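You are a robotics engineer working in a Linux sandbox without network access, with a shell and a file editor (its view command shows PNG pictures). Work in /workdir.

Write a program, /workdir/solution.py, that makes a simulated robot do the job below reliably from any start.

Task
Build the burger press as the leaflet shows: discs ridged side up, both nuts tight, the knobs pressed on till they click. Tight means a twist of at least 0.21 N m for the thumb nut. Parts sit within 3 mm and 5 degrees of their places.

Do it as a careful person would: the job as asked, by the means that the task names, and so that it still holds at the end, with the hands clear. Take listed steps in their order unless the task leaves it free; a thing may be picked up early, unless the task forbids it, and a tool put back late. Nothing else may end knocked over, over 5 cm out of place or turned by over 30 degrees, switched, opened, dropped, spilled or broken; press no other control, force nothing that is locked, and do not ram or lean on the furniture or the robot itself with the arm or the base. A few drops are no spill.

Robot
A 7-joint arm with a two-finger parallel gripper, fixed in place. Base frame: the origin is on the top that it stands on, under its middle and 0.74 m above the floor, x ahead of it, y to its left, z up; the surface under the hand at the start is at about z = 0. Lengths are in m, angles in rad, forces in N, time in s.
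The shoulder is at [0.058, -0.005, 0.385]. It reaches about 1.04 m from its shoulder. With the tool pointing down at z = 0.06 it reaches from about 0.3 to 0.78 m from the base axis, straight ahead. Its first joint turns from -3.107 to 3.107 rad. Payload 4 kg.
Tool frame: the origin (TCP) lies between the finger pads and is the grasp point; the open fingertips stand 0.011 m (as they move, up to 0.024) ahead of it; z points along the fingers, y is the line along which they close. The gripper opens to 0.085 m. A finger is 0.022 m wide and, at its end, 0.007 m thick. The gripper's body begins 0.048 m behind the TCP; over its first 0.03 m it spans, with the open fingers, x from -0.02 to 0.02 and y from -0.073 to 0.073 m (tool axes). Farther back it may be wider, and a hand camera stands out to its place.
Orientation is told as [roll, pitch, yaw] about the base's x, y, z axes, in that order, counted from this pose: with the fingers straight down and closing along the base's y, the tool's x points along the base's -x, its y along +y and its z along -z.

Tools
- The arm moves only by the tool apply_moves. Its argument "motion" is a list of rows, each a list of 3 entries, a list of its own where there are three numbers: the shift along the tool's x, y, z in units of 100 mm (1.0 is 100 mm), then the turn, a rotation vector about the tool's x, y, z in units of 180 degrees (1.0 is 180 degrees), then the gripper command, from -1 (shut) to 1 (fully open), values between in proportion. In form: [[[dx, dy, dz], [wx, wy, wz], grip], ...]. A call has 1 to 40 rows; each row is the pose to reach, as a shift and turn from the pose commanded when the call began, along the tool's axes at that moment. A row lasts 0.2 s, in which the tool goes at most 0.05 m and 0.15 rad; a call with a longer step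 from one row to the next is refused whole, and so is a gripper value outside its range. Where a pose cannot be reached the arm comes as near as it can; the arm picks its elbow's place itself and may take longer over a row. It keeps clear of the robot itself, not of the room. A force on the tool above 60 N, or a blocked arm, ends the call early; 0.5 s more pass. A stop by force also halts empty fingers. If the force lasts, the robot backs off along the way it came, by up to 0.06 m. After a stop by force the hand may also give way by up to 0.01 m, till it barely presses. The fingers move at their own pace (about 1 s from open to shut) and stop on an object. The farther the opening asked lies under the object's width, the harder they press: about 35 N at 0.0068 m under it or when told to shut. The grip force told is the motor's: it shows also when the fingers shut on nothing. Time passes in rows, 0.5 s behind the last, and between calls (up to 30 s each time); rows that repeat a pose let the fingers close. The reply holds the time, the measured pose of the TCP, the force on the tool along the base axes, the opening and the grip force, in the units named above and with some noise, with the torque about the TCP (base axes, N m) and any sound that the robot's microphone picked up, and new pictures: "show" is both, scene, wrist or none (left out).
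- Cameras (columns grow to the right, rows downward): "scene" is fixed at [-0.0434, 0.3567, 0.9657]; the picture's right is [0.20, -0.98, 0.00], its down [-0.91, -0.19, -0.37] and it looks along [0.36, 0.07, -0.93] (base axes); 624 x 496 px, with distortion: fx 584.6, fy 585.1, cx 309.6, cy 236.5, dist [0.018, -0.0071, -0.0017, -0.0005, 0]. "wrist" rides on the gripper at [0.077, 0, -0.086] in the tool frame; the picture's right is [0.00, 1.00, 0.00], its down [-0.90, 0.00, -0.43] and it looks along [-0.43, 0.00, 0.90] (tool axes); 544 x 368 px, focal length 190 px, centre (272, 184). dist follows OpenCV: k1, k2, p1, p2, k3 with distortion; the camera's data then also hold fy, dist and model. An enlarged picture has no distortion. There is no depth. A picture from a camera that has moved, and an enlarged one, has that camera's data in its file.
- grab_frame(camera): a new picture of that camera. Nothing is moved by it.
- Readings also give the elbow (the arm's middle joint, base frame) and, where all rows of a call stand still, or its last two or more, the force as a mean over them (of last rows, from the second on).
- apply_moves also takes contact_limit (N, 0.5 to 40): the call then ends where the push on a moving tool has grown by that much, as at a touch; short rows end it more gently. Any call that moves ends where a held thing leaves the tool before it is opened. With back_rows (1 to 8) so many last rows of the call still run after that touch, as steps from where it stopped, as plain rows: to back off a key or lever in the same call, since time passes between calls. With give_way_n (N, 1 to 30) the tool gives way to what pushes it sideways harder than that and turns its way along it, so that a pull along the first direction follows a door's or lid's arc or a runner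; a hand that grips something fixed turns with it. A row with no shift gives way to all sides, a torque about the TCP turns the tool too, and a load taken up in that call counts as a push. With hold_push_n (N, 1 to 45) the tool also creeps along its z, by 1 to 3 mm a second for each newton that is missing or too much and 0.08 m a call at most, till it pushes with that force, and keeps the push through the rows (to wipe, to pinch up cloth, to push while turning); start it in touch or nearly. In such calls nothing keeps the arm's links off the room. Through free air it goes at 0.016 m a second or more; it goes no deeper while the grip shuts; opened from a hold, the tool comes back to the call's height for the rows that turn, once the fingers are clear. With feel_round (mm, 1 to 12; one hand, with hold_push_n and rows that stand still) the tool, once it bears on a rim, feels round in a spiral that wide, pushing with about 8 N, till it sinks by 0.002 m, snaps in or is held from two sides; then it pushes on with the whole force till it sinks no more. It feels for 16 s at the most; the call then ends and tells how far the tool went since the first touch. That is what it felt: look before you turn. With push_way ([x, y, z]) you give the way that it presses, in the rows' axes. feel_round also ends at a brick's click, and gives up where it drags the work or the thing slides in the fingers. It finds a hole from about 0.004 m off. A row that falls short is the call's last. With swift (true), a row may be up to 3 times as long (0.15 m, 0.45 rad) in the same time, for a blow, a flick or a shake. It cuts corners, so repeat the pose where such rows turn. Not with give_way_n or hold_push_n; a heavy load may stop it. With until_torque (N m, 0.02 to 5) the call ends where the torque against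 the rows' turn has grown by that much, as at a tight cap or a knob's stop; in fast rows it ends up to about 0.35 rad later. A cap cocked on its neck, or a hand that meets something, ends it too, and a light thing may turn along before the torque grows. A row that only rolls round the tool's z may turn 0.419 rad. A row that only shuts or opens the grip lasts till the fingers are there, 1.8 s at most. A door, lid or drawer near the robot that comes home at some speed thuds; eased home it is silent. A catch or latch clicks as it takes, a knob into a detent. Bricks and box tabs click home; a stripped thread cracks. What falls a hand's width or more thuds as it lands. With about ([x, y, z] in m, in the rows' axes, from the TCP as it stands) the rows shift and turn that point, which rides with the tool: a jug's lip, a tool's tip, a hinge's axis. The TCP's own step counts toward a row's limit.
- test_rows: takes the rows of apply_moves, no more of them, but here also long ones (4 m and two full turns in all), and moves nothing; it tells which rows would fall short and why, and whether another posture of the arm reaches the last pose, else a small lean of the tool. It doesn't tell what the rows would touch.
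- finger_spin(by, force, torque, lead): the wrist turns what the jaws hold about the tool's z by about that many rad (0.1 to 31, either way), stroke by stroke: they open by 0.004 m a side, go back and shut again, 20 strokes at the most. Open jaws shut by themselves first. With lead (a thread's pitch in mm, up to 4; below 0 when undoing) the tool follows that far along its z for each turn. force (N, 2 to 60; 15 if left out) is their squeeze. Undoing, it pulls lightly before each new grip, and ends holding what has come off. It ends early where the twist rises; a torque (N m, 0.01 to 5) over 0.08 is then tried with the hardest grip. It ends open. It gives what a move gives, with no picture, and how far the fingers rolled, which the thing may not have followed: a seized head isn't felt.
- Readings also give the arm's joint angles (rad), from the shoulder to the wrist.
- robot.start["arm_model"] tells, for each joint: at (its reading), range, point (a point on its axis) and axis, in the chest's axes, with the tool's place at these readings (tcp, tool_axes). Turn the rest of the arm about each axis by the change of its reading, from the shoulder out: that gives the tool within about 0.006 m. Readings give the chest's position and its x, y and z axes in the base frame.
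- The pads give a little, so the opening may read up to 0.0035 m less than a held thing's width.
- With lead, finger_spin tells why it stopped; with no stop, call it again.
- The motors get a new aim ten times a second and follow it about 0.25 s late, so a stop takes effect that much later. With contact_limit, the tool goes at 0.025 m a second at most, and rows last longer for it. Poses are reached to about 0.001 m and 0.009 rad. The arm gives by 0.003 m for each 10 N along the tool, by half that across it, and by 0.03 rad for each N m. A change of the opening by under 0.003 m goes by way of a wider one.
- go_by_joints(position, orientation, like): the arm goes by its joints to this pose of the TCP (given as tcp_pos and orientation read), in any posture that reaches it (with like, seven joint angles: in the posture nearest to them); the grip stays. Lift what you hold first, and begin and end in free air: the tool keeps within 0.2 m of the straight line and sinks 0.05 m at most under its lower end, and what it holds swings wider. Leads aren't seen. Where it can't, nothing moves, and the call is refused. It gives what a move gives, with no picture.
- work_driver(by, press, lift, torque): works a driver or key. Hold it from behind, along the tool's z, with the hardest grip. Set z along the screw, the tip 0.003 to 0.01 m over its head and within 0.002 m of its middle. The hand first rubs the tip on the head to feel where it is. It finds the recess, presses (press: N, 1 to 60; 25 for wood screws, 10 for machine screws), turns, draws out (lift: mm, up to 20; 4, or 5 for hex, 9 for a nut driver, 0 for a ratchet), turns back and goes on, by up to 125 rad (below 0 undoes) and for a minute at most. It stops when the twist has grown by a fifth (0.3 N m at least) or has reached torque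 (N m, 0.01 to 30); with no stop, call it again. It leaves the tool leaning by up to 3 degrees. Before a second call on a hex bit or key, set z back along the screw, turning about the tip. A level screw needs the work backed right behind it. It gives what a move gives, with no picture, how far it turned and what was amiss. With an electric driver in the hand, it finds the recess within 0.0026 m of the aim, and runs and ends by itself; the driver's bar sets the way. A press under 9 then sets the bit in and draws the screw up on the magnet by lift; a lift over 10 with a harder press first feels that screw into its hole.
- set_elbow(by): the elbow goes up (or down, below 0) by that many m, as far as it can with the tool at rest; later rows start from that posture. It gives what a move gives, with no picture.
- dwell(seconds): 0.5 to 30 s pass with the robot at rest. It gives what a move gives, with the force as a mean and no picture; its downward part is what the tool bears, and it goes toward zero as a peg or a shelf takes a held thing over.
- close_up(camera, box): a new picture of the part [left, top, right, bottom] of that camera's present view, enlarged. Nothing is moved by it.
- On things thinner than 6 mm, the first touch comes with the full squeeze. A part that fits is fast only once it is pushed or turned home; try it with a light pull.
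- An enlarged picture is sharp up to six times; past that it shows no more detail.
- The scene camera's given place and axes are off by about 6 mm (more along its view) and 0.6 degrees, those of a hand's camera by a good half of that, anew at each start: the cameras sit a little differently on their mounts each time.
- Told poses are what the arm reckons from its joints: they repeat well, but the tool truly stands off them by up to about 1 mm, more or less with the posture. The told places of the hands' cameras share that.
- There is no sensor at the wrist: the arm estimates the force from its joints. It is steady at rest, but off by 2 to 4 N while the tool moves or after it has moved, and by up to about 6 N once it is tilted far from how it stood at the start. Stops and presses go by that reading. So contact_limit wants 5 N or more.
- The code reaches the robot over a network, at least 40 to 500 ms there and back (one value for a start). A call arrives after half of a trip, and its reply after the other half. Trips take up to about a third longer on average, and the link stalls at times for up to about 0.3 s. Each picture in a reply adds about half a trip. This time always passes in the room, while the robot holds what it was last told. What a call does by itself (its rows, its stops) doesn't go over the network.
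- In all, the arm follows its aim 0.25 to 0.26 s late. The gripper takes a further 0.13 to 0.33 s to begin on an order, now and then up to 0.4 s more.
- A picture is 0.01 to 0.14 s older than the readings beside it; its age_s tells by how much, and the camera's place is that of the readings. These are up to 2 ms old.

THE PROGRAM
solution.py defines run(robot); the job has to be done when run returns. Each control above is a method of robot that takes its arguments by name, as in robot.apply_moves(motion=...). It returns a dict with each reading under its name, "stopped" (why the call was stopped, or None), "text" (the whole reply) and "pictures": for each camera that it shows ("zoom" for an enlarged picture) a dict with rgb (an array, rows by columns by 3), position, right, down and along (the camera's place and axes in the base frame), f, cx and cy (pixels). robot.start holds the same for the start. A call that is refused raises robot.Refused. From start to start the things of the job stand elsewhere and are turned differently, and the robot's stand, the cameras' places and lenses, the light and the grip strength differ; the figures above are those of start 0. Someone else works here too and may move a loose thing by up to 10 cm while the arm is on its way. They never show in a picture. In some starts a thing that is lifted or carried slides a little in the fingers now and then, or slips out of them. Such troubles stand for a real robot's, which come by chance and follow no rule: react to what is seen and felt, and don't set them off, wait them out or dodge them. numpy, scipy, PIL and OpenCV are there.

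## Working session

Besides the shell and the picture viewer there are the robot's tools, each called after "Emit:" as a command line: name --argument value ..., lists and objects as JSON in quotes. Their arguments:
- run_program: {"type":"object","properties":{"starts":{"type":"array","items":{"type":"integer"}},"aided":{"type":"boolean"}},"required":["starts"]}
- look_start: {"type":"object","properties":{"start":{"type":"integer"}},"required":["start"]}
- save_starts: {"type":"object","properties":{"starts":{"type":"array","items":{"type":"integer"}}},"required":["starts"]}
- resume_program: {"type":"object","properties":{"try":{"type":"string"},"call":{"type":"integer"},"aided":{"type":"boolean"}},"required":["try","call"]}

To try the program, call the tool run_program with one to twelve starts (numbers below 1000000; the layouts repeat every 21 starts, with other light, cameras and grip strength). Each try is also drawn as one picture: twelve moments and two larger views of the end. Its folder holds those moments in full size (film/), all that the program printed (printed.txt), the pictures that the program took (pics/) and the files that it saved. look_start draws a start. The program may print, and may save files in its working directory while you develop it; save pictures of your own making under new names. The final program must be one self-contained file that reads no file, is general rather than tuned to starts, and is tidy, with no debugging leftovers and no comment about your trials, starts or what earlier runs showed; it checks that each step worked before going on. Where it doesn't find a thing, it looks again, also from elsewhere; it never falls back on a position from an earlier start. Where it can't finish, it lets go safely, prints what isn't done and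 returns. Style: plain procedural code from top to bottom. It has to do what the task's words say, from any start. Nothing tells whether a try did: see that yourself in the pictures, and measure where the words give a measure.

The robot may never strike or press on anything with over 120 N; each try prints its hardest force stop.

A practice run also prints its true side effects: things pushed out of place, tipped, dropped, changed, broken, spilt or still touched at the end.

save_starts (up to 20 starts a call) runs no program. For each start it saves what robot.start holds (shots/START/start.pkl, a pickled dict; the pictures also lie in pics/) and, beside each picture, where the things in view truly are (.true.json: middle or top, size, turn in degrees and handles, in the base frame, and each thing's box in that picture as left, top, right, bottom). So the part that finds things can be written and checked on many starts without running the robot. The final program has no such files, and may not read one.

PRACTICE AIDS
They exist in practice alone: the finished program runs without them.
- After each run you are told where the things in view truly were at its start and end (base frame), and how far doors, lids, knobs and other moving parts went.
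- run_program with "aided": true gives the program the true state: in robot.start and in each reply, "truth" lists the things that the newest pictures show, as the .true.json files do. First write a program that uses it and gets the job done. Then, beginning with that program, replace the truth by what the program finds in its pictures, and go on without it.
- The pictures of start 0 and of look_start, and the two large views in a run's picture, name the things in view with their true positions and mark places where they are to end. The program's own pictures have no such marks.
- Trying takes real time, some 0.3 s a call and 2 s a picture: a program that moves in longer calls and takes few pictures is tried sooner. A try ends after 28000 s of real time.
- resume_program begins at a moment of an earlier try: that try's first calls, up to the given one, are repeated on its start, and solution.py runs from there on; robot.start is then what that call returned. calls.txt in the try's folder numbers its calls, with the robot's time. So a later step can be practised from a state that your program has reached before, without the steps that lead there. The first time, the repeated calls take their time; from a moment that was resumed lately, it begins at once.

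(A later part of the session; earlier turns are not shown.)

```bash
cd /workdir && cat src/p3_motion.py
```

```text
# ---------------------------------------------------------------------------
# Reach and free room
# ---------------------------------------------------------------------------
def fingertip(opening):
    """How far the fingertips stand ahead of the TCP."""
    link = 0.057
    return 0.024 - link + np.sqrt(link ** 2 - (opening / 2 - 0.0062) ** 2)


def hand_balls(opening):
    """The hand as balls (x, y, z, radius) in the tool's axes; the fingertips' corners come first."""
    tip, half = fingertip(opening), opening / 2
    balls = [(x, side * (half + y), tip - back, 0) for back in (0, 0.011, 0.022, 0.034)
             for side in (-1, 1) for x in (-0.011, 0, 0.011) for y in (0, 0.0075 + back / 4)]
    for side in (-1, 1):
        root, knuckle = np.array([half + 0.016, tip - 0.048]), np.array([0.04 + 0.52 * half, -0.07])
        for y, z in np.linspace(root, knuckle, 4):
            balls += [(x, side * y, z, 0.012) for x in (-0.008, 0.008)]
        balls += [(0, side * 0.045, -0.085, 0.018), (0.064, side * 0.03, -0.153, 0.018)]
        balls += [(-0.05, side * 0.012, z, 0.015) for z in (-0.096, -0.113)]
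    balls += [(0.08, 0, -0.099, 0.022), (0.064, 0, -0.153, 0.018), (0, 0, -0.09, 0.04), (0, 0, -0.12, 0.04)]
    balls += [(0, 0, z, 0.048) for z in (-0.16, -0.2, -0.24, -0.28)] + [(0, 0, -HAND, 0.065)]
    return np.array(balls)


def part_points(kind):
    """Points that span a part, in its own axes."""
    if kind in BOXES:
        return BOXES[kind] * [(x, y, z) for x in np.linspace(-0.5, 0.5, 17) for y in (-0.5, 0.5) for z in (0, 1)]
    return np.array([r * heading(a) + z * EZ for r, z in PROFILES[kind] for a in np.arange(12) * np.pi / 6])


def part_height(kind):
    return BOXES[kind][2] if kind in BOXES else PROFILES[kind][:, 1].max()


def part_middle(kind, pose):
    return place(pose, EZ * part_height(kind) / 2)


def solids_of(kind, pose):
    """Solids round a part: (pose, three half sizes) is a box, (pose, radius and half height) a cylinder."""
    height = part_height(kind)
    half = BOXES[kind] / 2 if kind in BOXES else [PROFILES[kind][:, 0].max(), height / 2]
    solids = [(EZ * height / 2, half)]
    if kind == "punch":
        solids = [(EZ * height / 2, [0.007, height / 2]), (EZ * 0.006, [half[0], 0.006])]
    if kind == "base":
        solids += [([x, 0, POST_TOP / 2], [0.006, POST_TOP / 2]) for x in (-POST_X, POST_X)]
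    if kind == "pale board":
        solids += [(foot + EZ * BOXES["rib"] / 2, BOXES["rib"] / 2) for foot in RIBS]
    return [(pose @ pose_of(middle), np.array(half)) for middle, half in solids]


def robot_solids():
    """The robot's own foot, plate, column and mast."""
    return [(pose_of([0, 0, 0]), np.array([0.109, 0.043])),
            (pose_of([0, 0, 0.05]), np.array([0.09, 0.03])),
            (pose_of([0.01, 0.0415, 0.0815]), np.array([0.11, 0.175, 0.015])),
            (pose_of([0.06, 0, 0.27]), np.array([0.052, 0.175])),
            (pose_of([-0.054, 0.19, 0.5]), np.array([0.045, 0.41]))]


def obstacles(without=()):
    """Everything known but the table top, the boards and the things named."""
    solids = robot_solids() + state["room"]
    for thing in state["things"]:
        if not any(thing is other for other in without):
            solids += solids_of(thing["kind"], thing["pose"])
    return solids


def distance_to(solids, points):
    """The distance of each point from the nearest solid; below zero inside one."""
    flat = points.reshape(-1, 3)
    nearest = np.full(len(flat), 1.0)
    for pose, half in solids:
        x, y, z = np.abs(local(pose, flat)).T
        over = np.array([x, y, z] if len(half) == 3 else [np.hypot(x, y), z]) - half[:, None]
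        outside = np.sqrt((np.maximum(over, 0) ** 2).sum(0))
        nearest = np.minimum(nearest, outside + np.minimum(over.max(0), 0))
    return nearest.reshape(points.shape[:-1])


def carried_balls():
    """The hand as it now is, with what it holds."""
    balls = hand_balls(state["opening"])
    if state["held"] is None:
        return balls
    points = place(state["held"]["pose"], part_points(state["held"]["kind"]))
    return np.vstack([balls, np.column_stack([points, np.zeros(len(points))])])


def spread(poses, balls):
    poses = np.asarray(poses)
    return balls[:, :3] @ poses[:, :3, :3].transpose(0, 2, 1) + poses[:, None, :3, 3]


def clearance(poses, balls, solids):
    return (distance_to(solids, spread(poses, balls)) - balls[:, 3]).min(1)


def lowest(poses, balls):
    """How near the balls come to the table and the boards."""
    points = spread(poses, balls)
    return (np.minimum(points[..., 2], distance_to(state["boards"], points)) - balls[:, 3]).min(1)


def wrist_of(poses):
    """Where the wrist is, seen from the shoulder."""
    return poses[..., :3, 3] - HAND * poses[..., :3, 2] - SHOULDER


def in_reach(poses, slack=0.0):
    """Which poses the elbow and the wrist's bend allow."""
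    poses = np.asarray(poses)
    wrist = wrist_of(poses)
    span, way = norm(wrist), unit(wrist)
    cosine = np.clip((span ** 2 + FOREARM ** 2 - UPPER_ARM ** 2) / (2 * span * FOREARM), -1, 1)[..., None]
    forearm = cosine * way - np.sqrt(1 - cosine ** 2) * unit(EZ - way * way[..., 2:])
    bend = np.arccos(np.clip((forearm * poses[..., :3, 2]).sum(-1), -1, 1))
    return ((span > 0.265 - slack) & (span < 0.716 + slack) & (bend < 1.9 + 8 * slack)
            & (norm(wrist[..., :2]) > 0.16 - slack))


def bearing_and_twist(pose):
    """Which way the arm points, and how far the hand is turned from having its camera outward."""
    wrist = wrist_of(pose)
    x, z = pose[..., :3, 0], pose[..., :3, 2]
    level = x + z * (x[..., 2:] / (1 - z[..., 2:]))
    bearing = np.arctan2(wrist[..., 1], wrist[..., 0])
    return bearing, wrap(np.arctan2(level[..., 1], level[..., 0]) - bearing)


def hand_axes(yaw, pointing=-EZ):
    """Tool axes with the camera on the side of yaw and the fingers along pointing."""
    return swing(-EZ, pointing) @ np.column_stack([heading(yaw), heading(yaw - np.pi / 2), -EZ])


def leaning(bearing, angle):
    return np.sin(angle) * heading(bearing) - np.cos(angle) * EZ


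def bearing_of(point):
    return np.arctan2(point[1] - SHOULDER[1], point[0] - SHOULDER[0])


def least_lean(point, step):
    """The least outward lean of the fingers, in whole steps, with which the TCP reaches the point."""
    bearing = bearing_of(point)
    for lean in sorted(step * np.arange(-12, 13), key=abs):
        if abs(lean) < 0.4 and in_reach(pose_of(point, hand_axes(bearing, leaning(bearing, lean))), 0.01):
            return lean
    return 0.0


def with_span(pose, near, far):
    """The pose, shifted in or out till the wrist's distance from the shoulder lies between near and far."""
    wrist = wrist_of(pose)
    out = norm(wrist[:2])
    limits = np.sqrt(np.maximum(np.array([near, far]) ** 2 - wrist[2] ** 2, 0.16 ** 2))
    return shifted(pose, unit(wrist * [1, 1, 0]) * (np.clip(out, *limits) - out))


def easy_span(*poses):
    """The wrist's comfortable distances from the shoulder, widened toward those of the poses."""
    spans = norm(wrist_of(np.array(poses)))
    return np.clip(spans.min(), 0.26, 0.285), np.clip(spans.max(), 0.7, 0.725)


def raised_to(pose, height):
    return with_span(shifted(pose, EZ * max(height - pose[2, 3], 0)), *easy_span(pose))


def sweep(start, goal):
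    """Poses after start up to goal that keep the wrist within its reach and its turning range."""
    (bearing_a, twist_a), (bearing_b, twist_b) = bearing_and_twist(start), bearing_and_twist(goal)
    wound = state["joints"][4] + state["joints"][6]
    yaw_a, yaw_b = bearing_a + wound + wrap(twist_a - wound), bearing_b + twist_b
    count = int(max(norm(goal[:3, 3] - start[:3, 3]) / 0.025, abs(yaw_b - yaw_a) / 0.15,
                    angle_between(start[:3, 2], goal[:3, 2]) / 0.1)) + 2
    poses = []
    for s in np.linspace(0, 1, count)[1:-1]:
        blend = (1 - s) * start + s * goal
        pose = pose_of(blend[:3, 3], hand_axes(yaw_a + s * (yaw_b - yaw_a), unit(blend[:3, 2])))
        poses.append(with_span(pose, *easy_span(start, goal)))
    return poses + [goal]


def find_route(goal, margin):
    """The lowest way to a pose that keeps that margin from all things between its ends, or None."""
    start, balls, solids = state["tool"], carried_balls(), obstacles()
    exits = (start, shifted(start, 0.07 * heading(bearing_of(start[:3, 3]))), start @ pose_of(-EZ * 0.07))
    detours = ((0.1, 0), (0.1, 0.42), (0.04, 0), (0.04, 0.52))
    for first, (headroom, detour), rise in product(exits, detours, (None, 0, 0.03, 0.06, 0.1, 0.15, 0.2, 0.28)):
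        corners = [first, goal]
        if rise is not None:
            corners[1:1] = [raised_to(pose, max(first[2, 3], goal[2, 3]) + rise) for pose in corners]
            corners[2:2] = [with_span(pose, detour, 1) for pose in corners[1:3] if detour]
        if first is not start:
            corners.insert(0, start)
        poses = np.array([start] + [pose for a, b in zip(corners, corners[1:]) for pose in sweep(a, b)])
        if not in_reach(poses[2:], 0.012).all():
            continue
        room = np.minimum(clearance(poses, balls, solids), (lowest(poses, balls) - 0.015) * 0.025 / headroom)
        needed = np.minimum.reduce([room[end] - 0.003 + 0.2 * norm((poses - poses[end])[:, :2, 3]) for end in (0, -1)])
        if np.all(room >= np.minimum(needed, margin)):
            return list(poses[1:])
    return None


# ---------------------------------------------------------------------------
# Moving
# ---------------------------------------------------------------------------
def note(reply):
    """Keeps the readings of a reply."""
    axes = Rotation.from_euler("xyz", reply["orientation"]).as_matrix() @ np.diag([-1.0, 1.0, -1.0])
    state.update(tool=pose_of(reply["tcp_pos"], axes), opening=reply["width"], joints=reply["joint angles"],
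                 elbow=np.array(reply["elbow"]), heard=state["heard"] + str(reply.get("heard", "")))
    return reply


def rows_to(poses):
    """Rows for poses that follow one another; their turns run on past half a circle."""
    rows, last = [], np.zeros(3)
    for pose in poses:
        step = np.linalg.inv(state["tool"]) @ pose
        short = turn_vector(step)
        last = min((short, short - 2 * np.pi * unit(short)), key=lambda spin: norm(spin - last))
        rows.append([(step[:3, 3] * 10).tolist(), (last / np.pi).tolist(), state["grip"]])
    return rows


def paced(poses, stride):
    """The way through the poses, cut into rows that start and end gently."""
    poses = [state["tool"]] + list(poses)
    turns = [turn_vector(b[:3, :3] @ a[:3, :3].T) for a, b in zip(poses, poses[1:])]
    shifts = np.diff([pose[:3, 3] for pose in poses], axis=0)
    lengths = np.maximum(np.maximum(norm(shifts) / stride, norm(np.array(turns)) / 0.135), 1e-6)
    ends = np.cumsum(lengths)
    marks = [ends[-1]]
    if ends[-1] > 1:
        marks = list(np.linspace(0.45, ends[-1] - 0.35, int(ends[-1] - 0.8) + 2)) + marks
    rows = []
    for mark in marks:
        i = min(np.searchsorted(ends, mark), len(ends) - 1)
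        s = 1 - (ends[i] - mark) / lengths[i]
        rows.append(pose_of(poses[i][:3, 3] + s * shifts[i], turn(s * turns[i]) @ poses[i][:3, :3]))
    return rows


def follow(poses, stride=0.045, **options):
    """Goes through the poses; tells whether the last was reached."""
    rows = paced(poses, stride)
    for first in range(0, len(rows), 40):
        batch = rows[first:first + 40]
        reply = note(state["robot"].apply_moves(motion=rows_to(batch), **options))
        miss = np.linalg.inv(state["tool"]) @ batch[-1]
        if reply["stopped"] or norm(miss[:3, 3]) > 0.006 or norm(turn_vector(miss)) > 0.04:
            return False
    return True


def shift_by(shift, stride=0.045, **options):
    return follow([shifted(state["tool"], shift)], stride, **options)


def feel_way(goal, stride, limit):
    """Goes to a pose; tells whether it got there. A touch counts when it comes twice at the same spot."""
    back, touch = unit(state["tool"][:3, 3] - goal[:3, 3]), np.full(3, np.inf)
    for _ in range(4):
        if follow([goal], stride, contact_limit=limit):
            return True
        if norm(state["tool"][:3, 3] - touch) < 0.003:
            break
        touch = state["tool"][:3, 3]
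        shift_by(0.005 * back)
    return False


def arm_can_follow(poses):
    keep = np.unique(np.linspace(0, len(poses) - 1, min(len(poses), 38)).astype(int).tolist() + [max(len(poses) - 2, 0)])
    try:
        return "fall short" not in state["robot"].test_rows(motion=rows_to([poses[i] for i in keep]))["text"]
    except state["robot"].Refused:
        return False


def lift_to(height):
    """Raises the hand by a clear way, or else gently straight up; tells whether it got there."""
    route = find_route(raised_to(state["tool"], height), 0.01)
    if route is None or not arm_can_follow(route) or not follow(route):
        follow([raised_to(state["tool"], z) for z in np.linspace(0, height, 20)], 0.01, contact_limit=15)
    return state["tool"][2, 3] > height - 0.08


def unwind():
    """Lifts the hand high and takes the arm by its joints into a plain posture."""
    if not lift_to(0.38):
        return
    bearing = float(state["ahead"] + np.clip(bearing_and_twist(state["tool"])[0] - state["ahead"], -0.6, 0.3))
    for out, twist in product((0.42, 0.32, 0.52), (0, -1.5, 1.5)):
        try:
            note(state["robot"].go_by_joints(position=(SHOULDER + out * heading(bearing)).tolist(),
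                                             orientation=[0, 0, float(wrap(bearing + twist + np.pi))],
                                             like=[bearing, 0.3, 0, 1.6, 0, 1.25, twist]))
            return
        except state["robot"].Refused:
            continue


def ease_arm():
    """Undoes a wrist that has turned over, and lifts an elbow that has wandered to one side."""
    way = wrist_of(state["tool"])
    if angle_between(np.cross(way, state["elbow"] - SHOULDER), np.cross(way, EZ)) > 0.7:
        note(state["robot"].set_elbow(by=0.3))
    if abs(state["joints"][4]) > 2.2:
        unwind()


def travel(goal, then=(), margin=0.025):
    """Goes to a pose by a clear way, provided that the arm could go on through the poses of then."""
    ease_arm()
    route = find_route(goal, margin)
    if route is None or not arm_can_follow(route + list(then)):
        return False
    return follow(route, 0.03 if state["held"] else 0.045)


def set_opening(opening):
    state["grip"] = float(np.clip(2 * opening / FULL_OPEN - 1, -1, 1))
    note(state["robot"].apply_moves(motion=rows_to([state["tool"]])))


# ---------------------------------------------------------------------------
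# Taking pictures
# ---------------------------------------------------------------------------
def wrist_view(picture):
    """A view from the hand's camera, placed by the tool's readings."""
    view = make_view(picture)
    state["tool"] = pose_of(state["tool"][:3, 3], view["told"][:3, :3] @ MOUNT[:3, :3].T)
    view.update(told=state["tool"] @ MOUNT, opening=state["opening"])
    return view


def close_up(corner, size):
    box = [int(v) for v in (*corner, *(corner + size))]
    return state["robot"].close_up(camera="wrist", box=box)["pictures"]["zoom"]


def snap(points, margin):
    """An enlarged picture that takes in the points, with a margin in metres."""
    seen = local(state["tool"] @ MOUNT @ state["camera_fix"], np.atleast_2d(points))
    scale = FOCUS / np.maximum(seen[:, 2:], 0.03)
    low, high = ((seen[:, :2] - margin) * scale).min(0), ((seen[:, :2] + margin) * scale).max(0)
    size = np.ceil(PICTURE * np.clip(((high - low) / PICTURE).max(), 1 / 6, 1))
    return wrist_view(close_up(np.clip(np.round((PICTURE + low + high - size) / 2), 0, PICTURE - size), size))


def wide_view():
    """All that the hand's camera sees past the fingers, joined from six enlarged pictures."""
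    size = PICTURE // 3 + 2
    tiles = [close_up(np.array([left, top]), size) for top in (0, size[1] - 3)
             for left in (0, (PICTURE[0] - size[0]) // 2, PICTURE[0] - size[0])]
    first = tiles[0]
    whole = np.zeros((2 * PICTURE[1] - 16, 3 * PICTURE[0] - 20, 3), np.uint8)
    for tile in tiles:
        k = first["f"] / tile["f"]
        move = np.array([[k, 0, first["cx"] - k * tile["cx"]], [0, k, first["cy"] - k * tile["cy"]]])
        cv2.warpAffine(np.ascontiguousarray(tile["rgb"], dtype=np.uint8), move, whole.shape[1::-1], whole,
                       cv2.INTER_LINEAR, cv2.BORDER_TRANSPARENT)
    return wrist_view(dict(first, rgb=whole))


def go_to_see(point, distance, earlier=(), without=(), twists=(-1.6, -0.8, 0, 0.8, 1.6)):
    """Takes the camera to a clear view of the point, from another side than the earlier views."""
    bearing = bearing_of(point)
    sides = [(-leaning(bearing + a, slant), k * distance, 2 * abs(slant - 0.5) + 2 * (k - 1))
             for a in np.arange(12) * np.pi / 6 for slant in (0.3, 0.5, 0.7, 0.9) for k in (1, 1.3, 1.7)]
    ways, distances, side_costs = (np.array(column) for column in zip(*sides))
    eyes = point + ways * distances[:, None]
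    for view in earlier:
        apart = np.arccos(np.clip(ways @ unit(view["told"][:3, 3] - point), -1, 1))
        side_costs += 8 * np.maximum(0.7 - apart, 0)
    sight_lines = point + ways[:, None] * np.linspace(0.02, distance, 24)[:, None]
    side_costs += 120 * np.maximum(0.02 - distance_to(obstacles(without), sight_lines).min(1), 0)
    poses, costs = [], []
    for lean in (-0.6, -0.3, 0, 0.3, 0.6, 0.9):
        for twist in twists:
            axes = hand_axes(bearing + twist, leaning(bearing, lean))
            seen = -ways @ axes @ MOUNT[:3, :3]
            across, down = (seen[:, :2] / np.maximum(seen[:, 2:], 0.01)).T
            turning = norm(turn_vector(axes @ state["tool"][:3, :3].T))
            for i in np.flatnonzero((np.abs(across) < 0.7) & (down > -0.55) & (down < 0.02)):
                poses.append(pose_of(eyes[i] - axes @ MOUNT[:3, 3], axes))
                costs.append(side_costs[i] + 0.5 * turning + 0.3 * abs(twist) + 0.5 * abs(lean)
                             + 2 * norm(poses[-1][:3, 3] - state["tool"][:3, 3]))
    poses = np.array(poses)[np.argsort(costs)]
    poses = poses[in_reach(poses, -0.01)][:250]
    if len(poses):
        balls = carried_balls()
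        poses = poses[(clearance(poses, balls, obstacles()) > 0.025) & (lowest(poses, balls) > 0.065)]
    return any(travel(pose) for pose in poses[:40:4])


def overview(bearing, lean, out, height):
    """A wide view from high above the table, or None if the arm cannot get there."""
    for way in (bearing, 0.9 * bearing, 0.8 * bearing, 0.7 * bearing):
        position = SHOULDER * [1, 1, 0] + out * heading(way) + height * EZ
        if travel(pose_of(position, hand_axes(bearing, leaning(bearing, lean)))):
            return wide_view()
    return None
```

```bash
cd /workdir && cat src/p4_find.py
```

```text
# ---------------------------------------------------------------------------
# Finding things. A chart is a picture laid flat on a level plane.
# ---------------------------------------------------------------------------
PITCH = 1.5 * MM
SURE, LIKELY = 0.6, 0.42
# Midway between the table and the top of a board
FLOOR = 4 * MM
WOOD = np.array([0.23, 0.34, 0.0], np.float32)
COLOURS = {"knob": "red", "nut": "brass", "sleeve": "black", "disc": "pale", "bridge": "grey",
           "base": "green", "dark board": "dark", "pale board": "pale"}
# Radius and height of the circle by which a kind is spotted
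MARKS = {"disc": (0.026, 0.011), "ring": (0.0287, 0.036), "punch": (0.0265, 0.012), "bridge": (0.006, 0.016)}
# How far from upright a part's axis is: in its usual poses, in any pose, and when it lies on its side
TILTS = {"disc": [0, 0.3, np.pi], "ring": [0, 0.3, 1.57], "punch": [0, 0.2, 1.82], "sleeve": [0, 0.8, 1.57],
         "nut": [0, 0.7, 1.57, np.pi], "knob": [0, 1.1, 1.57, np.pi]}
ALL_TILTS = [0, 0.3, 0.7, 1.1, 1.57, 1.85, 2.4, 2.85, np.pi]
LYING = {"disc": 1.57, "ring": 1.57, "punch": 1.82, "sleeve": 1.57, "bridge": 1.57}
# Parts that look much alike when turned over about this height
WAISTS = {"disc": 5.5 * MM, "nut": 11.5 * MM, "knob": 20 * MM}


def tints(rgb):
    """Redness, yellowness and lightness."""
    r, g, b = np.moveaxis(np.log(rgb + np.float32(4)), -1, 0)
    return np.stack([r - g, g - b, g], axis=-1)


def learn_light(views):
    """Takes the camera's colour cast and brightness from the table's wood."""
    seen = np.vstack([tints(view["rgb"][::6, ::6]).reshape(-1, 3) for view in views])
    warm = seen[(seen[:, 0] > 0.13) & (seen[:, 0] < 0.45) & (seen[:, 1] > 0.27) & (seen[:, 1] < 0.6)]
    state["cast"] = np.median(warm if len(warm) > 100 else seen, axis=0) - WOOD


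def coloured(rgb, colour):
    red, yellow, light = np.moveaxis(tints(rgb) - state["cast"], -1, 0)
    if colour == "red":
        return (red > 0.45) & (red - yellow > 0.35)
    if colour == "brass":
        glaring = (light > 0.33) & (red < 0.12) & (yellow - red > 0.08)
        return (yellow > 0.62) & (yellow - red > 0.42) | glaring
    if colour == "green":
        return (red < -0.07) & (yellow - red > 0.12)
    if colour == "black":
        return (light + 1.3 * np.maximum(yellow, 0) < -0.35) & (np.abs(red - 0.16) < 0.23) & (yellow < 0.6)
    if colour == "wood":
        return (np.abs(red - 0.26) < 0.13) & (np.abs(yellow - 0.37) < 0.19)
    low, high = {"dark": (-9, -0.35), "pale": (-0.1, 9), "grey": (-0.7, 9)}[colour]
    return (np.abs(red - 0.04) < 0.13) & (np.abs(yellow) < 0.19) & (light > low) & (light < high)


def chart_points(area, cells, height):
    """Where cells (column, row) of a chart lie; an area is a middle and a half width."""
    middle, half = area
    flat = middle[:2] - half + np.asarray(cells) * PITCH
    return np.concatenate([flat, np.full(flat.shape[:-1] + (1,), height)], axis=-1)


def chart(view, area, height):
    count, camera = int(2 * area[1] / PITCH), camera_of(view)
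    lens = np.array([[view["f"], 0, view["centre"][0]], [0, view["f"], view["centre"][1]], EZ])
    plane = np.column_stack([EX * PITCH, EY * PITCH, chart_points(area, [0, 0], height) - camera[:3, 3]])
    return cv2.warpPerspective(cv2.GaussianBlur(view["rgb"], (0, 0), 0.6), lens @ camera[:3, :3].T @ plane,
                               (count, count), flags=cv2.INTER_LINEAR | cv2.WARP_INVERSE_MAP,
                               borderMode=cv2.BORDER_REPLICATE)


def on_table(points, margin):
    return local(state["front"], points)[..., 1] > margin


def unhidden(view, points):
    """Which points are over the table and in sight, and not behind the robot or the furniture."""
    eye = camera_of(view)[:3, 3]
    good = in_sight(view, points) & on_table(points, 0)
    rays = points[good] + np.linspace(0, 0.55, 14)[:, None, None] * (eye - points[good])
    good[good] = distance_to(robot_solids() + state["room"], rays).min(0) > 0
    return good


def chart_cover(view, area, height):
    """Which cells of a chart show the table."""
    count = int(2 * area[1] / PITCH)
    marks = (np.arange(count // 6) + 0.5) * count / (count // 6)
    good = unhidden(view, chart_points(area, np.dstack(np.meshgrid(marks, marks)), height))
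    return cv2.resize(good.astype(np.float32), (count, count)) > 0.5


def colour_chart(views, area, height, colour):
    """For each cell, the share of the views that show that colour there."""
    covers = [chart_cover(view, area, height) for view in views]
    hits = sum(coloured(chart(view, area, height), colour) & cover for view, cover in zip(views, covers))
    return (hits / np.maximum(sum(covers), 1)).astype(np.float32)


def peaks(response, least, most, apart):
    """The cells of the highest local maxima."""
    window = np.ones((2 * int(apart / PITCH) + 1,) * 2, np.uint8)
    rows, columns = np.nonzero((response > least) & (response >= cv2.dilate(response, window)))
    best = np.argsort(-response[rows, columns])[:most]
    return np.column_stack([columns[best], rows[best]])


def edge_field(rgb):
    """For each cell, the cosine and sine of twice its gradient's angle, fading where there is no edge."""
    image = np.sqrt(rgb + np.float32(16))
    gx, gy = cv2.Sobel(image, -1, 1, 0), cv2.Sobel(image, -1, 0, 1)
    xx, yy, xy = (cv2.transform(a * b, np.ones((1, 3))) for a, b in ((gx, gx), (gy, gy), (gx, gy)))
    return np.array([xx - yy, 2 * xy]) / (xx + yy + 16)


def circle_response(rgb, radius):
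    """How well the edges round each cell make a circle."""
    width = MM + radius / 20
    reach = int((radius + 2 * width) / PITCH)
    y, x = np.mgrid[-reach:reach + 1, -reach:reach + 1] * PITCH
    band = np.exp(-0.5 * ((np.hypot(x, y) - radius) / width) ** 2)
    angle = 2 * np.arctan2(y, x)
    return sum(cv2.filter2D(field, -1, wave * band / band.sum())
               for field, wave in zip(edge_field(rgb), (np.cos(angle), np.sin(angle))))


def bridge_guesses(holes):
    """Poses of a bridge whose holes would fall on at least three of those seen."""
    guesses = []
    apart = norm(holes[:, None] - holes)
    for i, j in zip(*np.nonzero(np.abs(apart / (POST_X + MOULD_X) - 1) < 0.09)):
        way = (holes[j] - holes[i]) / (POST_X + MOULD_X)
        middle = holes[i] + POST_X * way
        misses = [norm(holes - middle - x * way).min() for x in (-MOULD_X, POST_X)]
        if min(misses) < 0.003:
            pose = pose_of(middle - EZ * part_height("bridge"), turn(EZ * np.arctan2(way[1], way[0])))
            guesses.append((np.minimum(misses, 0.006).sum(), pose))
    return [pose for _, pose in sorted(guesses, key=lambda guess: guess[0])[:5]]


def upright_guesses(view, area, kind, floor):
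    """Rough poses at which the view may show a part of that kind standing at that height."""
    radius, height = MARKS.get(kind, (None, part_height(kind) / 2))
    rgb, cover = chart(view, area, floor + height), chart_cover(view, area, floor + height)
    if radius is None:
        mask = (coloured(rgb, COLOURS[kind]) & cover).astype(np.float32)
        response = cv2.GaussianBlur(mask, (0, 0), 0.009 / PITCH) - cv2.blur(mask, (int(0.075 / PITCH),) * 2)
    else:
        response = circle_response(rgb, radius) * cover
    if kind == "bridge":
        return bridge_guesses(chart_points(area, peaks(response, 0.15, 80, 0.008), floor + height))
    cells = peaks(response, 0.2, 8 if radius else 6, 0.015)
    return [pose_of(point) for point in chart_points(area, cells, floor)]


def lying_guesses(view, area, kind, floor, tilt):
    """Rough poses at which the view's edges match the outline of such a part on its side."""
    eye, tile, reach = camera_of(view)[:3, 3], 64, 90
    lying = pose_of([0, 0, 0], turn(EX * tilt)) @ pose_of(-EZ * part_height(kind) / 2)
    height = floor - place(lying, part_points(kind))[:, 2].min()
    cover = chart_cover(view, area, height)
    fields = [cv2.GaussianBlur(field, (0, 0), 1) for field in edge_field(chart(view, area, height)) * cover]
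    windows = sliding_window_view(np.pad(fields, [(0, 0)] + [(reach, reach + tile)] * 2), (tile, tile), (1, 2))
    found = []
    for left, top in product(range(0, len(cover), tile), repeat=2):
        if cover[top:top + tile, left:left + tile].mean() < 0.15:
            continue
        middle = chart_points(area, [left + tile // 2, top + tile // 2], height)
        for yaw in np.radians(np.arange(0, 360 if kind == "punch" else 180, 2.5 if kind == "bridge" else 10)):
            pose = pose_of(middle, turn(EZ * yaw)) @ lying
            edges = model_edges(kind, local(pose, eye))[::2]
            rays = place(pose, [edges[:, :3], edges[:, :3] + 1e-4 * edges[:, 3:]]) - eye
            cells, onward = (eye + rays * (height - eye[2]) / rays[..., 2:] - middle)[..., :2] / PITCH
            angle = 2 * np.arctan2(*(onward - cells).T[::-1])
            columns, rows = (np.clip(cells, -reach, reach).round().astype(int) + reach + [left, top]).T
            response = -np.tensordot(np.float32([np.cos(angle), np.sin(angle)]), windows[:, rows, columns], 2)
            _, score, _, cell = cv2.minMaxLoc(response / len(edges))
            found.append((score, shifted(pose, np.append(np.array(cell) - tile // 2, 0) * PITCH)))
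    guesses = []
    for _, pose in sorted(found, key=lambda guess: -guess[0])[:60]:
        if sum(norm(part_middle(kind, pose) - part_middle(kind, other)) < 0.03 for other in guesses) < 2:
            guesses.append(pose)
    return guesses[:6]


def fallen_guesses(view, area, kind):
    """Rough poses at which the view may show a part that has fallen over, or onto the press."""
    press = (state["base"]["pose"][:3, 3], 0.144)
    guesses = [pose for floor in (0.02, 0.04, 0.056, 0.08) for pose in upright_guesses(view, press, kind, floor)]
    for floor, tilt in [(0.02, 1.5), (0.04, 1.5)] * (kind in LYING) + [(0.035, 1.1), (0.035, 0.6)] * (kind == "punch"):
        guesses += lying_guesses(view, press, kind, floor, tilt)
    guesses = [pose for pose in guesses if over_base([pose[:3, 3], part_middle(kind, pose)])]
    return (lying_guesses(view, area, kind, FLOOR, LYING[kind]) if kind in LYING else []) + guesses


def over_base(points):
    """Whether any of the points lies over the base."""
    return np.all(np.abs(local(state["base"]["pose"], points))[..., :2] < BOXES["base"][:2] / 2, axis=-1).any()


def likeness(kind, pose, views):
    """How well the views bear out a part at that pose by its edges and its colour, from 0 to 1."""
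    scores = []
    for view, score in zip(views, edge_scores(kind, pose, views)):
        if np.isnan(score):
            continue
        if kind in COLOURS:
            middle = part_middle(kind, pose)
            points = middle + 0.7 * (place(pose, part_points(kind)) - middle)
            columns, rows = project(view, points[in_sight(view, points)]).round().astype(int).T
            share = coloured(view["rgb"][rows, columns], COLOURS[kind]).sum() / max(len(rows), 1)
            score *= min(0.4 + share, 1)
        scores.append(score)
    return np.mean(sorted(scores)[-3:]) if scores else 0.0


def tilted_axes(tilts):
    """Directions all round at those angles from upright."""
    return [-leaning(a, tilt) for tilt in tilts
            for a in np.linspace(0, 2 * np.pi, 1 + int(9.5 * np.sqrt(np.sin(tilt))), endpoint=False)]


def settle(kind, guess, views, thorough=False):
    """The pose near the guess that the views bear out best, as (likeness, pose)."""
    def fitted(start):
        basis = freedom(0.004, [0.25, 0.05, 0.02] if kind == "bridge" else [0.12, 0.12, 0], start[:3, :3])
        pose = fit(kind, start, views, basis, 0.008, tries=12)
        points = place(pose, part_points(kind))
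        above = min(points[:, 2].min(), distance_to(solids_of("base", state["base"]["pose"]), points).min())
        return likeness(kind, pose, views) + 20 * min(above + 0.004, 0) - 0.04 * (pose[2, 2] < 0.9), pose

    def turned(pose, height, spin):
        pivot = place(pose, EZ * height)
        return fitted(pose_of(pivot, spin) @ shifted(pose, -pivot))

    results = [fitted(guess)]
    if (thorough or kind not in MARKS or results[0][0] > 0.25) and results[0][0] < SURE:
        height = MARKS[kind][1] if kind in MARKS and guess[2, 2] > 0.9 else part_height(kind) / 2
        if kind == "bridge":
            roll, pitch = 0.45 * guess[:3, 0], 0.2 * np.cross(EZ, guess[:3, 0])
            spins = turn([roll, -roll, pitch, -pitch])
        else:
            spins = [swing(guess[:3, 2], axis) for axis in tilted_axes(ALL_TILTS if thorough else TILTS[kind])]
        results += [turned(guess, height, spin) for spin in spins]
    if thorough:
        pose = max(results, key=lambda result: result[0])[1]
        results.append(fitted(pose))
        if kind in WAISTS:
            results.append(turned(pose, WAISTS[kind], turn(np.pi * pose[:3, 0])))
    score, pose = max(results, key=lambda result: result[0])
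    if kind in ("ring", "sleeve", "bridge") and pose[2, 2] < 0:
        pose = pose @ pose_of(EZ * part_height(kind), turn(EX * np.pi))
    return score, pose


def overlap(a, b):
    """Whether two things would take up the same room."""
    return any(distance_to(solids_of(one["kind"], one["pose"]), part_middle(other["kind"], other["pose"])) < 0.006
               for one, other in ((a, b), (b, a)))


def is_another(found, views, sought=None):
    """Whether what was found is just the press, or a known part that is still in its place."""
    for other in state["things"]:
        if other is not sought and other is not state["base"] and overlap(found, other):
            if other["kind"] == found["kind"]:
                return True
            if "step" not in other:
                score, pose = settle(other["kind"], other["pose"], views)
                if score > LIKELY and overlap(found, dict(other, pose=pose)):
                    return True
    return all(own_share(found["kind"], found["pose"], view) < 0.5 for view in views)


def own_share(kind, pose, view):
    """How much of a part's likeness rests neither on the edges of the press nor on one straight line."""
    found, eye = edge_matches(kind, pose, view, MM), camera_of(view)[:3, 3]
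    if found is None:
        return 0.0
    press = np.vstack([place(thing["pose"], model_edges(thing["kind"], local(thing["pose"], eye))[:, :3])
                       for thing in state["things"] if "step" in thing or thing is state["base"]])
    own = (unit(found["points"] - eye) @ unit(press - eye).T).max(1) < np.cos(0.0015 / norm(pose[:3, 3] - eye))
    support, normals = edge_support(found), unit(found["pull"])
    main = np.linalg.eigh((normals.T * support) @ normals)[1][:, -1]
    crosswise = np.average(support, weights=1.001 - (normals @ main) ** 2)
    alone = support[own].sum() / max(own.sum(), 0.7 * len(own) / found["share"])
    return min(min(alone, 1.4 * crosswise) / (support.mean() + 1e-9), 1)


def find_parts(views, area, kinds, fallen=False, sought=None):
    """The sought or yet unknown parts of those kinds in the views, the surest first; with fallen, in odd poses too."""
    found = []
    for kind in kinds:
        tried = []
        guesses = [guess for view in views for guess in upright_guesses(view, area, kind, FLOOR)]
        if fallen:
            guesses += fallen_guesses(views[-1], area, kind)
        for guess in guesses:
            if any(norm((guess - other)[:3, 3]) + 0.05 * norm((guess - other)[:3, 2]) < near for other, near in tried):
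                continue
            showing = [view for view in views if unhidden(view, part_middle(kind, guess)[None])[0]]
            score, pose = settle(kind, guess, showing)
            score *= max([own_share(kind, pose, view) for view in showing], default=0)
            tried.append((guess, 0.02 if score > SURE else 0.005))
            found.append({"kind": kind, "pose": pose, "score": score * (0.85 if len(showing) == 1 else 1)})
    kept = []
    for thing in sorted(found, key=lambda thing: -thing["score"]):
        if thing["score"] > 0.3 and not any(overlap(thing, other) for other in kept):
            kept.append(thing)
    return [thing for thing in kept if not is_another(thing, views, sought)]


def find_box(views, area, kind):
    """The pose of the base or of a board, by its colour and outline, or None."""
    size, coarse = BOXES[kind], 3
    mask = colour_chart(views, area, size[2], COLOURS[kind])[::coarse, ::coarse]
    y, x = np.mgrid[-48:49, -48:49] * PITCH * coarse
    best, pose = 0.4, None
    for yaw in np.arange(60) * np.pi / 60:
        beyond = (np.abs(np.dstack([x, y]) @ turn(EZ * yaw)[:2, :2]) - size[:2] / 2).max(-1)
        inside, rim = beyond < 0, (beyond > 0) & (beyond < 0.02)
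        _, score, _, cell = cv2.minMaxLoc(cv2.filter2D(mask, -1, inside / inside.sum() - 0.7 * rim / rim.sum()))
        if score > best:
            best, pose = score, pose_of(chart_points(area, np.array(cell) * coarse, 0), turn(EZ * yaw))
    if pose is None:
        return None
    pose = fit(kind, pose, views, freedom([0.004, 0.004, 0], [0, 0, 0.03]), 0.01)
    if kind == "pale board":
        quarters = [pose @ pose_of([0, 0, 0], turn(EZ * k * np.pi / 2)) for k in range(4)]
        pose = max(quarters, key=lambda board: sum(likeness("rib", board @ pose_of(foot), views) for foot in RIBS))
    return pose


def features_of(rgb):
    """The pixels and codes of a picture's distinctive spots, found strip by strip to spare memory."""
    grey, pixels, codes = cv2.cvtColor(rgb, cv2.COLOR_RGB2GRAY), [], []
    for left in range(0, grey.shape[1] - 40, 400):
        marks, found = cv2.SIFT_create(1000).detectAndCompute(grey[:, left:left + 412], None)
        pixels += [np.add(mark.pt, [left, 0]) for mark in marks]
        codes += list(found) if marks else []
    return np.array(pixels), np.array(codes)


def raised_points(views):
    """Points above the table that two of the views agree on."""
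    for view in views:
        if "features" not in view:
            view["features"] = features_of(view["rgb"])
    points = [np.zeros((0, 3))]
    for a, b in combinations([view for view in views if len(view["features"][0]) > 10], 2):
        matches = cv2.BFMatcher().knnMatch(a["features"][1], b["features"][1], k=2)
        pairs = np.array([(m.queryIdx, m.trainIdx) for m, n in matches if m.distance < 0.75 * n.distance], int)
        rays = []
        for view, index in zip((a, b), pairs.reshape(-1, 2).T):
            flat = (view["features"][0][index] - view["centre"]) / view["f"]
            rays.append(unit(np.column_stack([flat, np.ones(len(flat))]) @ camera_of(view)[:3, :3].T))
        gap, normal = camera_of(b)[:3, 3] - camera_of(a)[:3, 3], np.cross(*rays)
        depth = (np.cross(gap, rays[1]) * normal).sum(1) / np.maximum((normal ** 2).sum(1), 1e-9)
        good = (np.abs(unit(normal) @ gap) < 0.012) & (norm(normal) > 0.12) & (depth > 0.2)
        points.append((camera_of(a)[:3, 3] + depth[:, None] * rays[0])[good])
    points = np.vstack(points)
    return points[(points[:, 2] > 0.03) & (points[:, 2] < 0.35)]


def find_leaflet(views):
    """The pose of the slanting leaflet, its y up the slope, or None."""
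    points, chance, best = raised_points(views), np.random.default_rng(0), []
    for _ in range(400 if len(points) > 20 else 0):
        a, b, c = points[chance.choice(len(points), 3, replace=False)]
        normal = unit(np.cross(b - a, c - a))
        near = points[np.abs((points - a) @ normal) < 0.008]
        if 0.3 < abs(normal[2]) < 0.85 and len(near) > len(best):
            best = near
    if len(best) < 20:
        return None
    best = best[norm(best - np.median(best, axis=0)) < 0.35]
    normal = np.linalg.svd(best - best.mean(0), full_matrices=False)[2][2]
    normal *= np.sign(normal[2])
    level = unit(np.cross(EZ, normal))
    pose = pose_of(best.mean(0), np.column_stack([level, np.cross(normal, level), normal]))
    pose = pose @ pose_of([np.percentile(local(pose, best)[:, 0], [2, 98]).mean(),
                           BOXES["leaflet"][1] / 2 - pose[2, 3] / pose[2, 1], 0])
    fits = [fit("leaflet", pose @ pose_of(EX * x), views, freedom([0.012, 0.005, 0.005], 0.02, pose[:3, :3]), 0.025)
            for x in np.arange(-4, 5) * 0.025]
    return max(fits, key=lambda sheet: likeness("leaflet", sheet, views))


def map_room(views, area):
    """Notes the leaflet, what stands beside it, the walls and the bare table; tells whether that worked."""
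    state.update(room=[], front=pose_of(-9 * EY))
    leaflet = find_leaflet(views)
    if leaflet is None:
        return False
    half = BOXES["leaflet"] / 2
    foot = pose_of(place(leaflet, -EY * half) * [1, 1, 0], turn(EZ * np.arctan2(leaflet[1, 0], leaflet[0, 0])))
    back = local(foot, place(leaflet, EY * half))[1] + 0.03
    room = [(leaflet @ pose_of(-EZ * 0.1), half + EZ * 0.1), (foot @ pose_of(EY * (back + 1)), np.array([3, 1, 3]))]
    state["room"] = list(room)
    wood = cv2.erode((colour_chart(views, area, 0, "wood") > 0.4).astype(np.uint8), np.ones((9, 9), np.uint8))
    bare = local(foot, chart_points(area, np.argwhere(wood[::8, ::8])[:, ::-1] * 8, 0))
    if len(bare) < 100:
        return False
    for side in (-1, 1):
        beside = (foot @ pose_of([side * (half[0] + 0.1), back / 2 + 0.01, 0]), np.array([0.1, back / 2, 0.11]))
        if (distance_to([beside], place(foot, bare)) < 0).sum() * (8 * PITCH) ** 2 < 0.4 * 0.2 * back:
            room.append(beside)
        room.append((foot @ pose_of(EX * side * (np.percentile(side * bare[:, 0], 99.7) + 1)), np.array([1, 3, 3])))
    state.update(room=room, front=foot @ pose_of(EY * np.percentile(bare[:, 1], 0.5)))
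    return True
```

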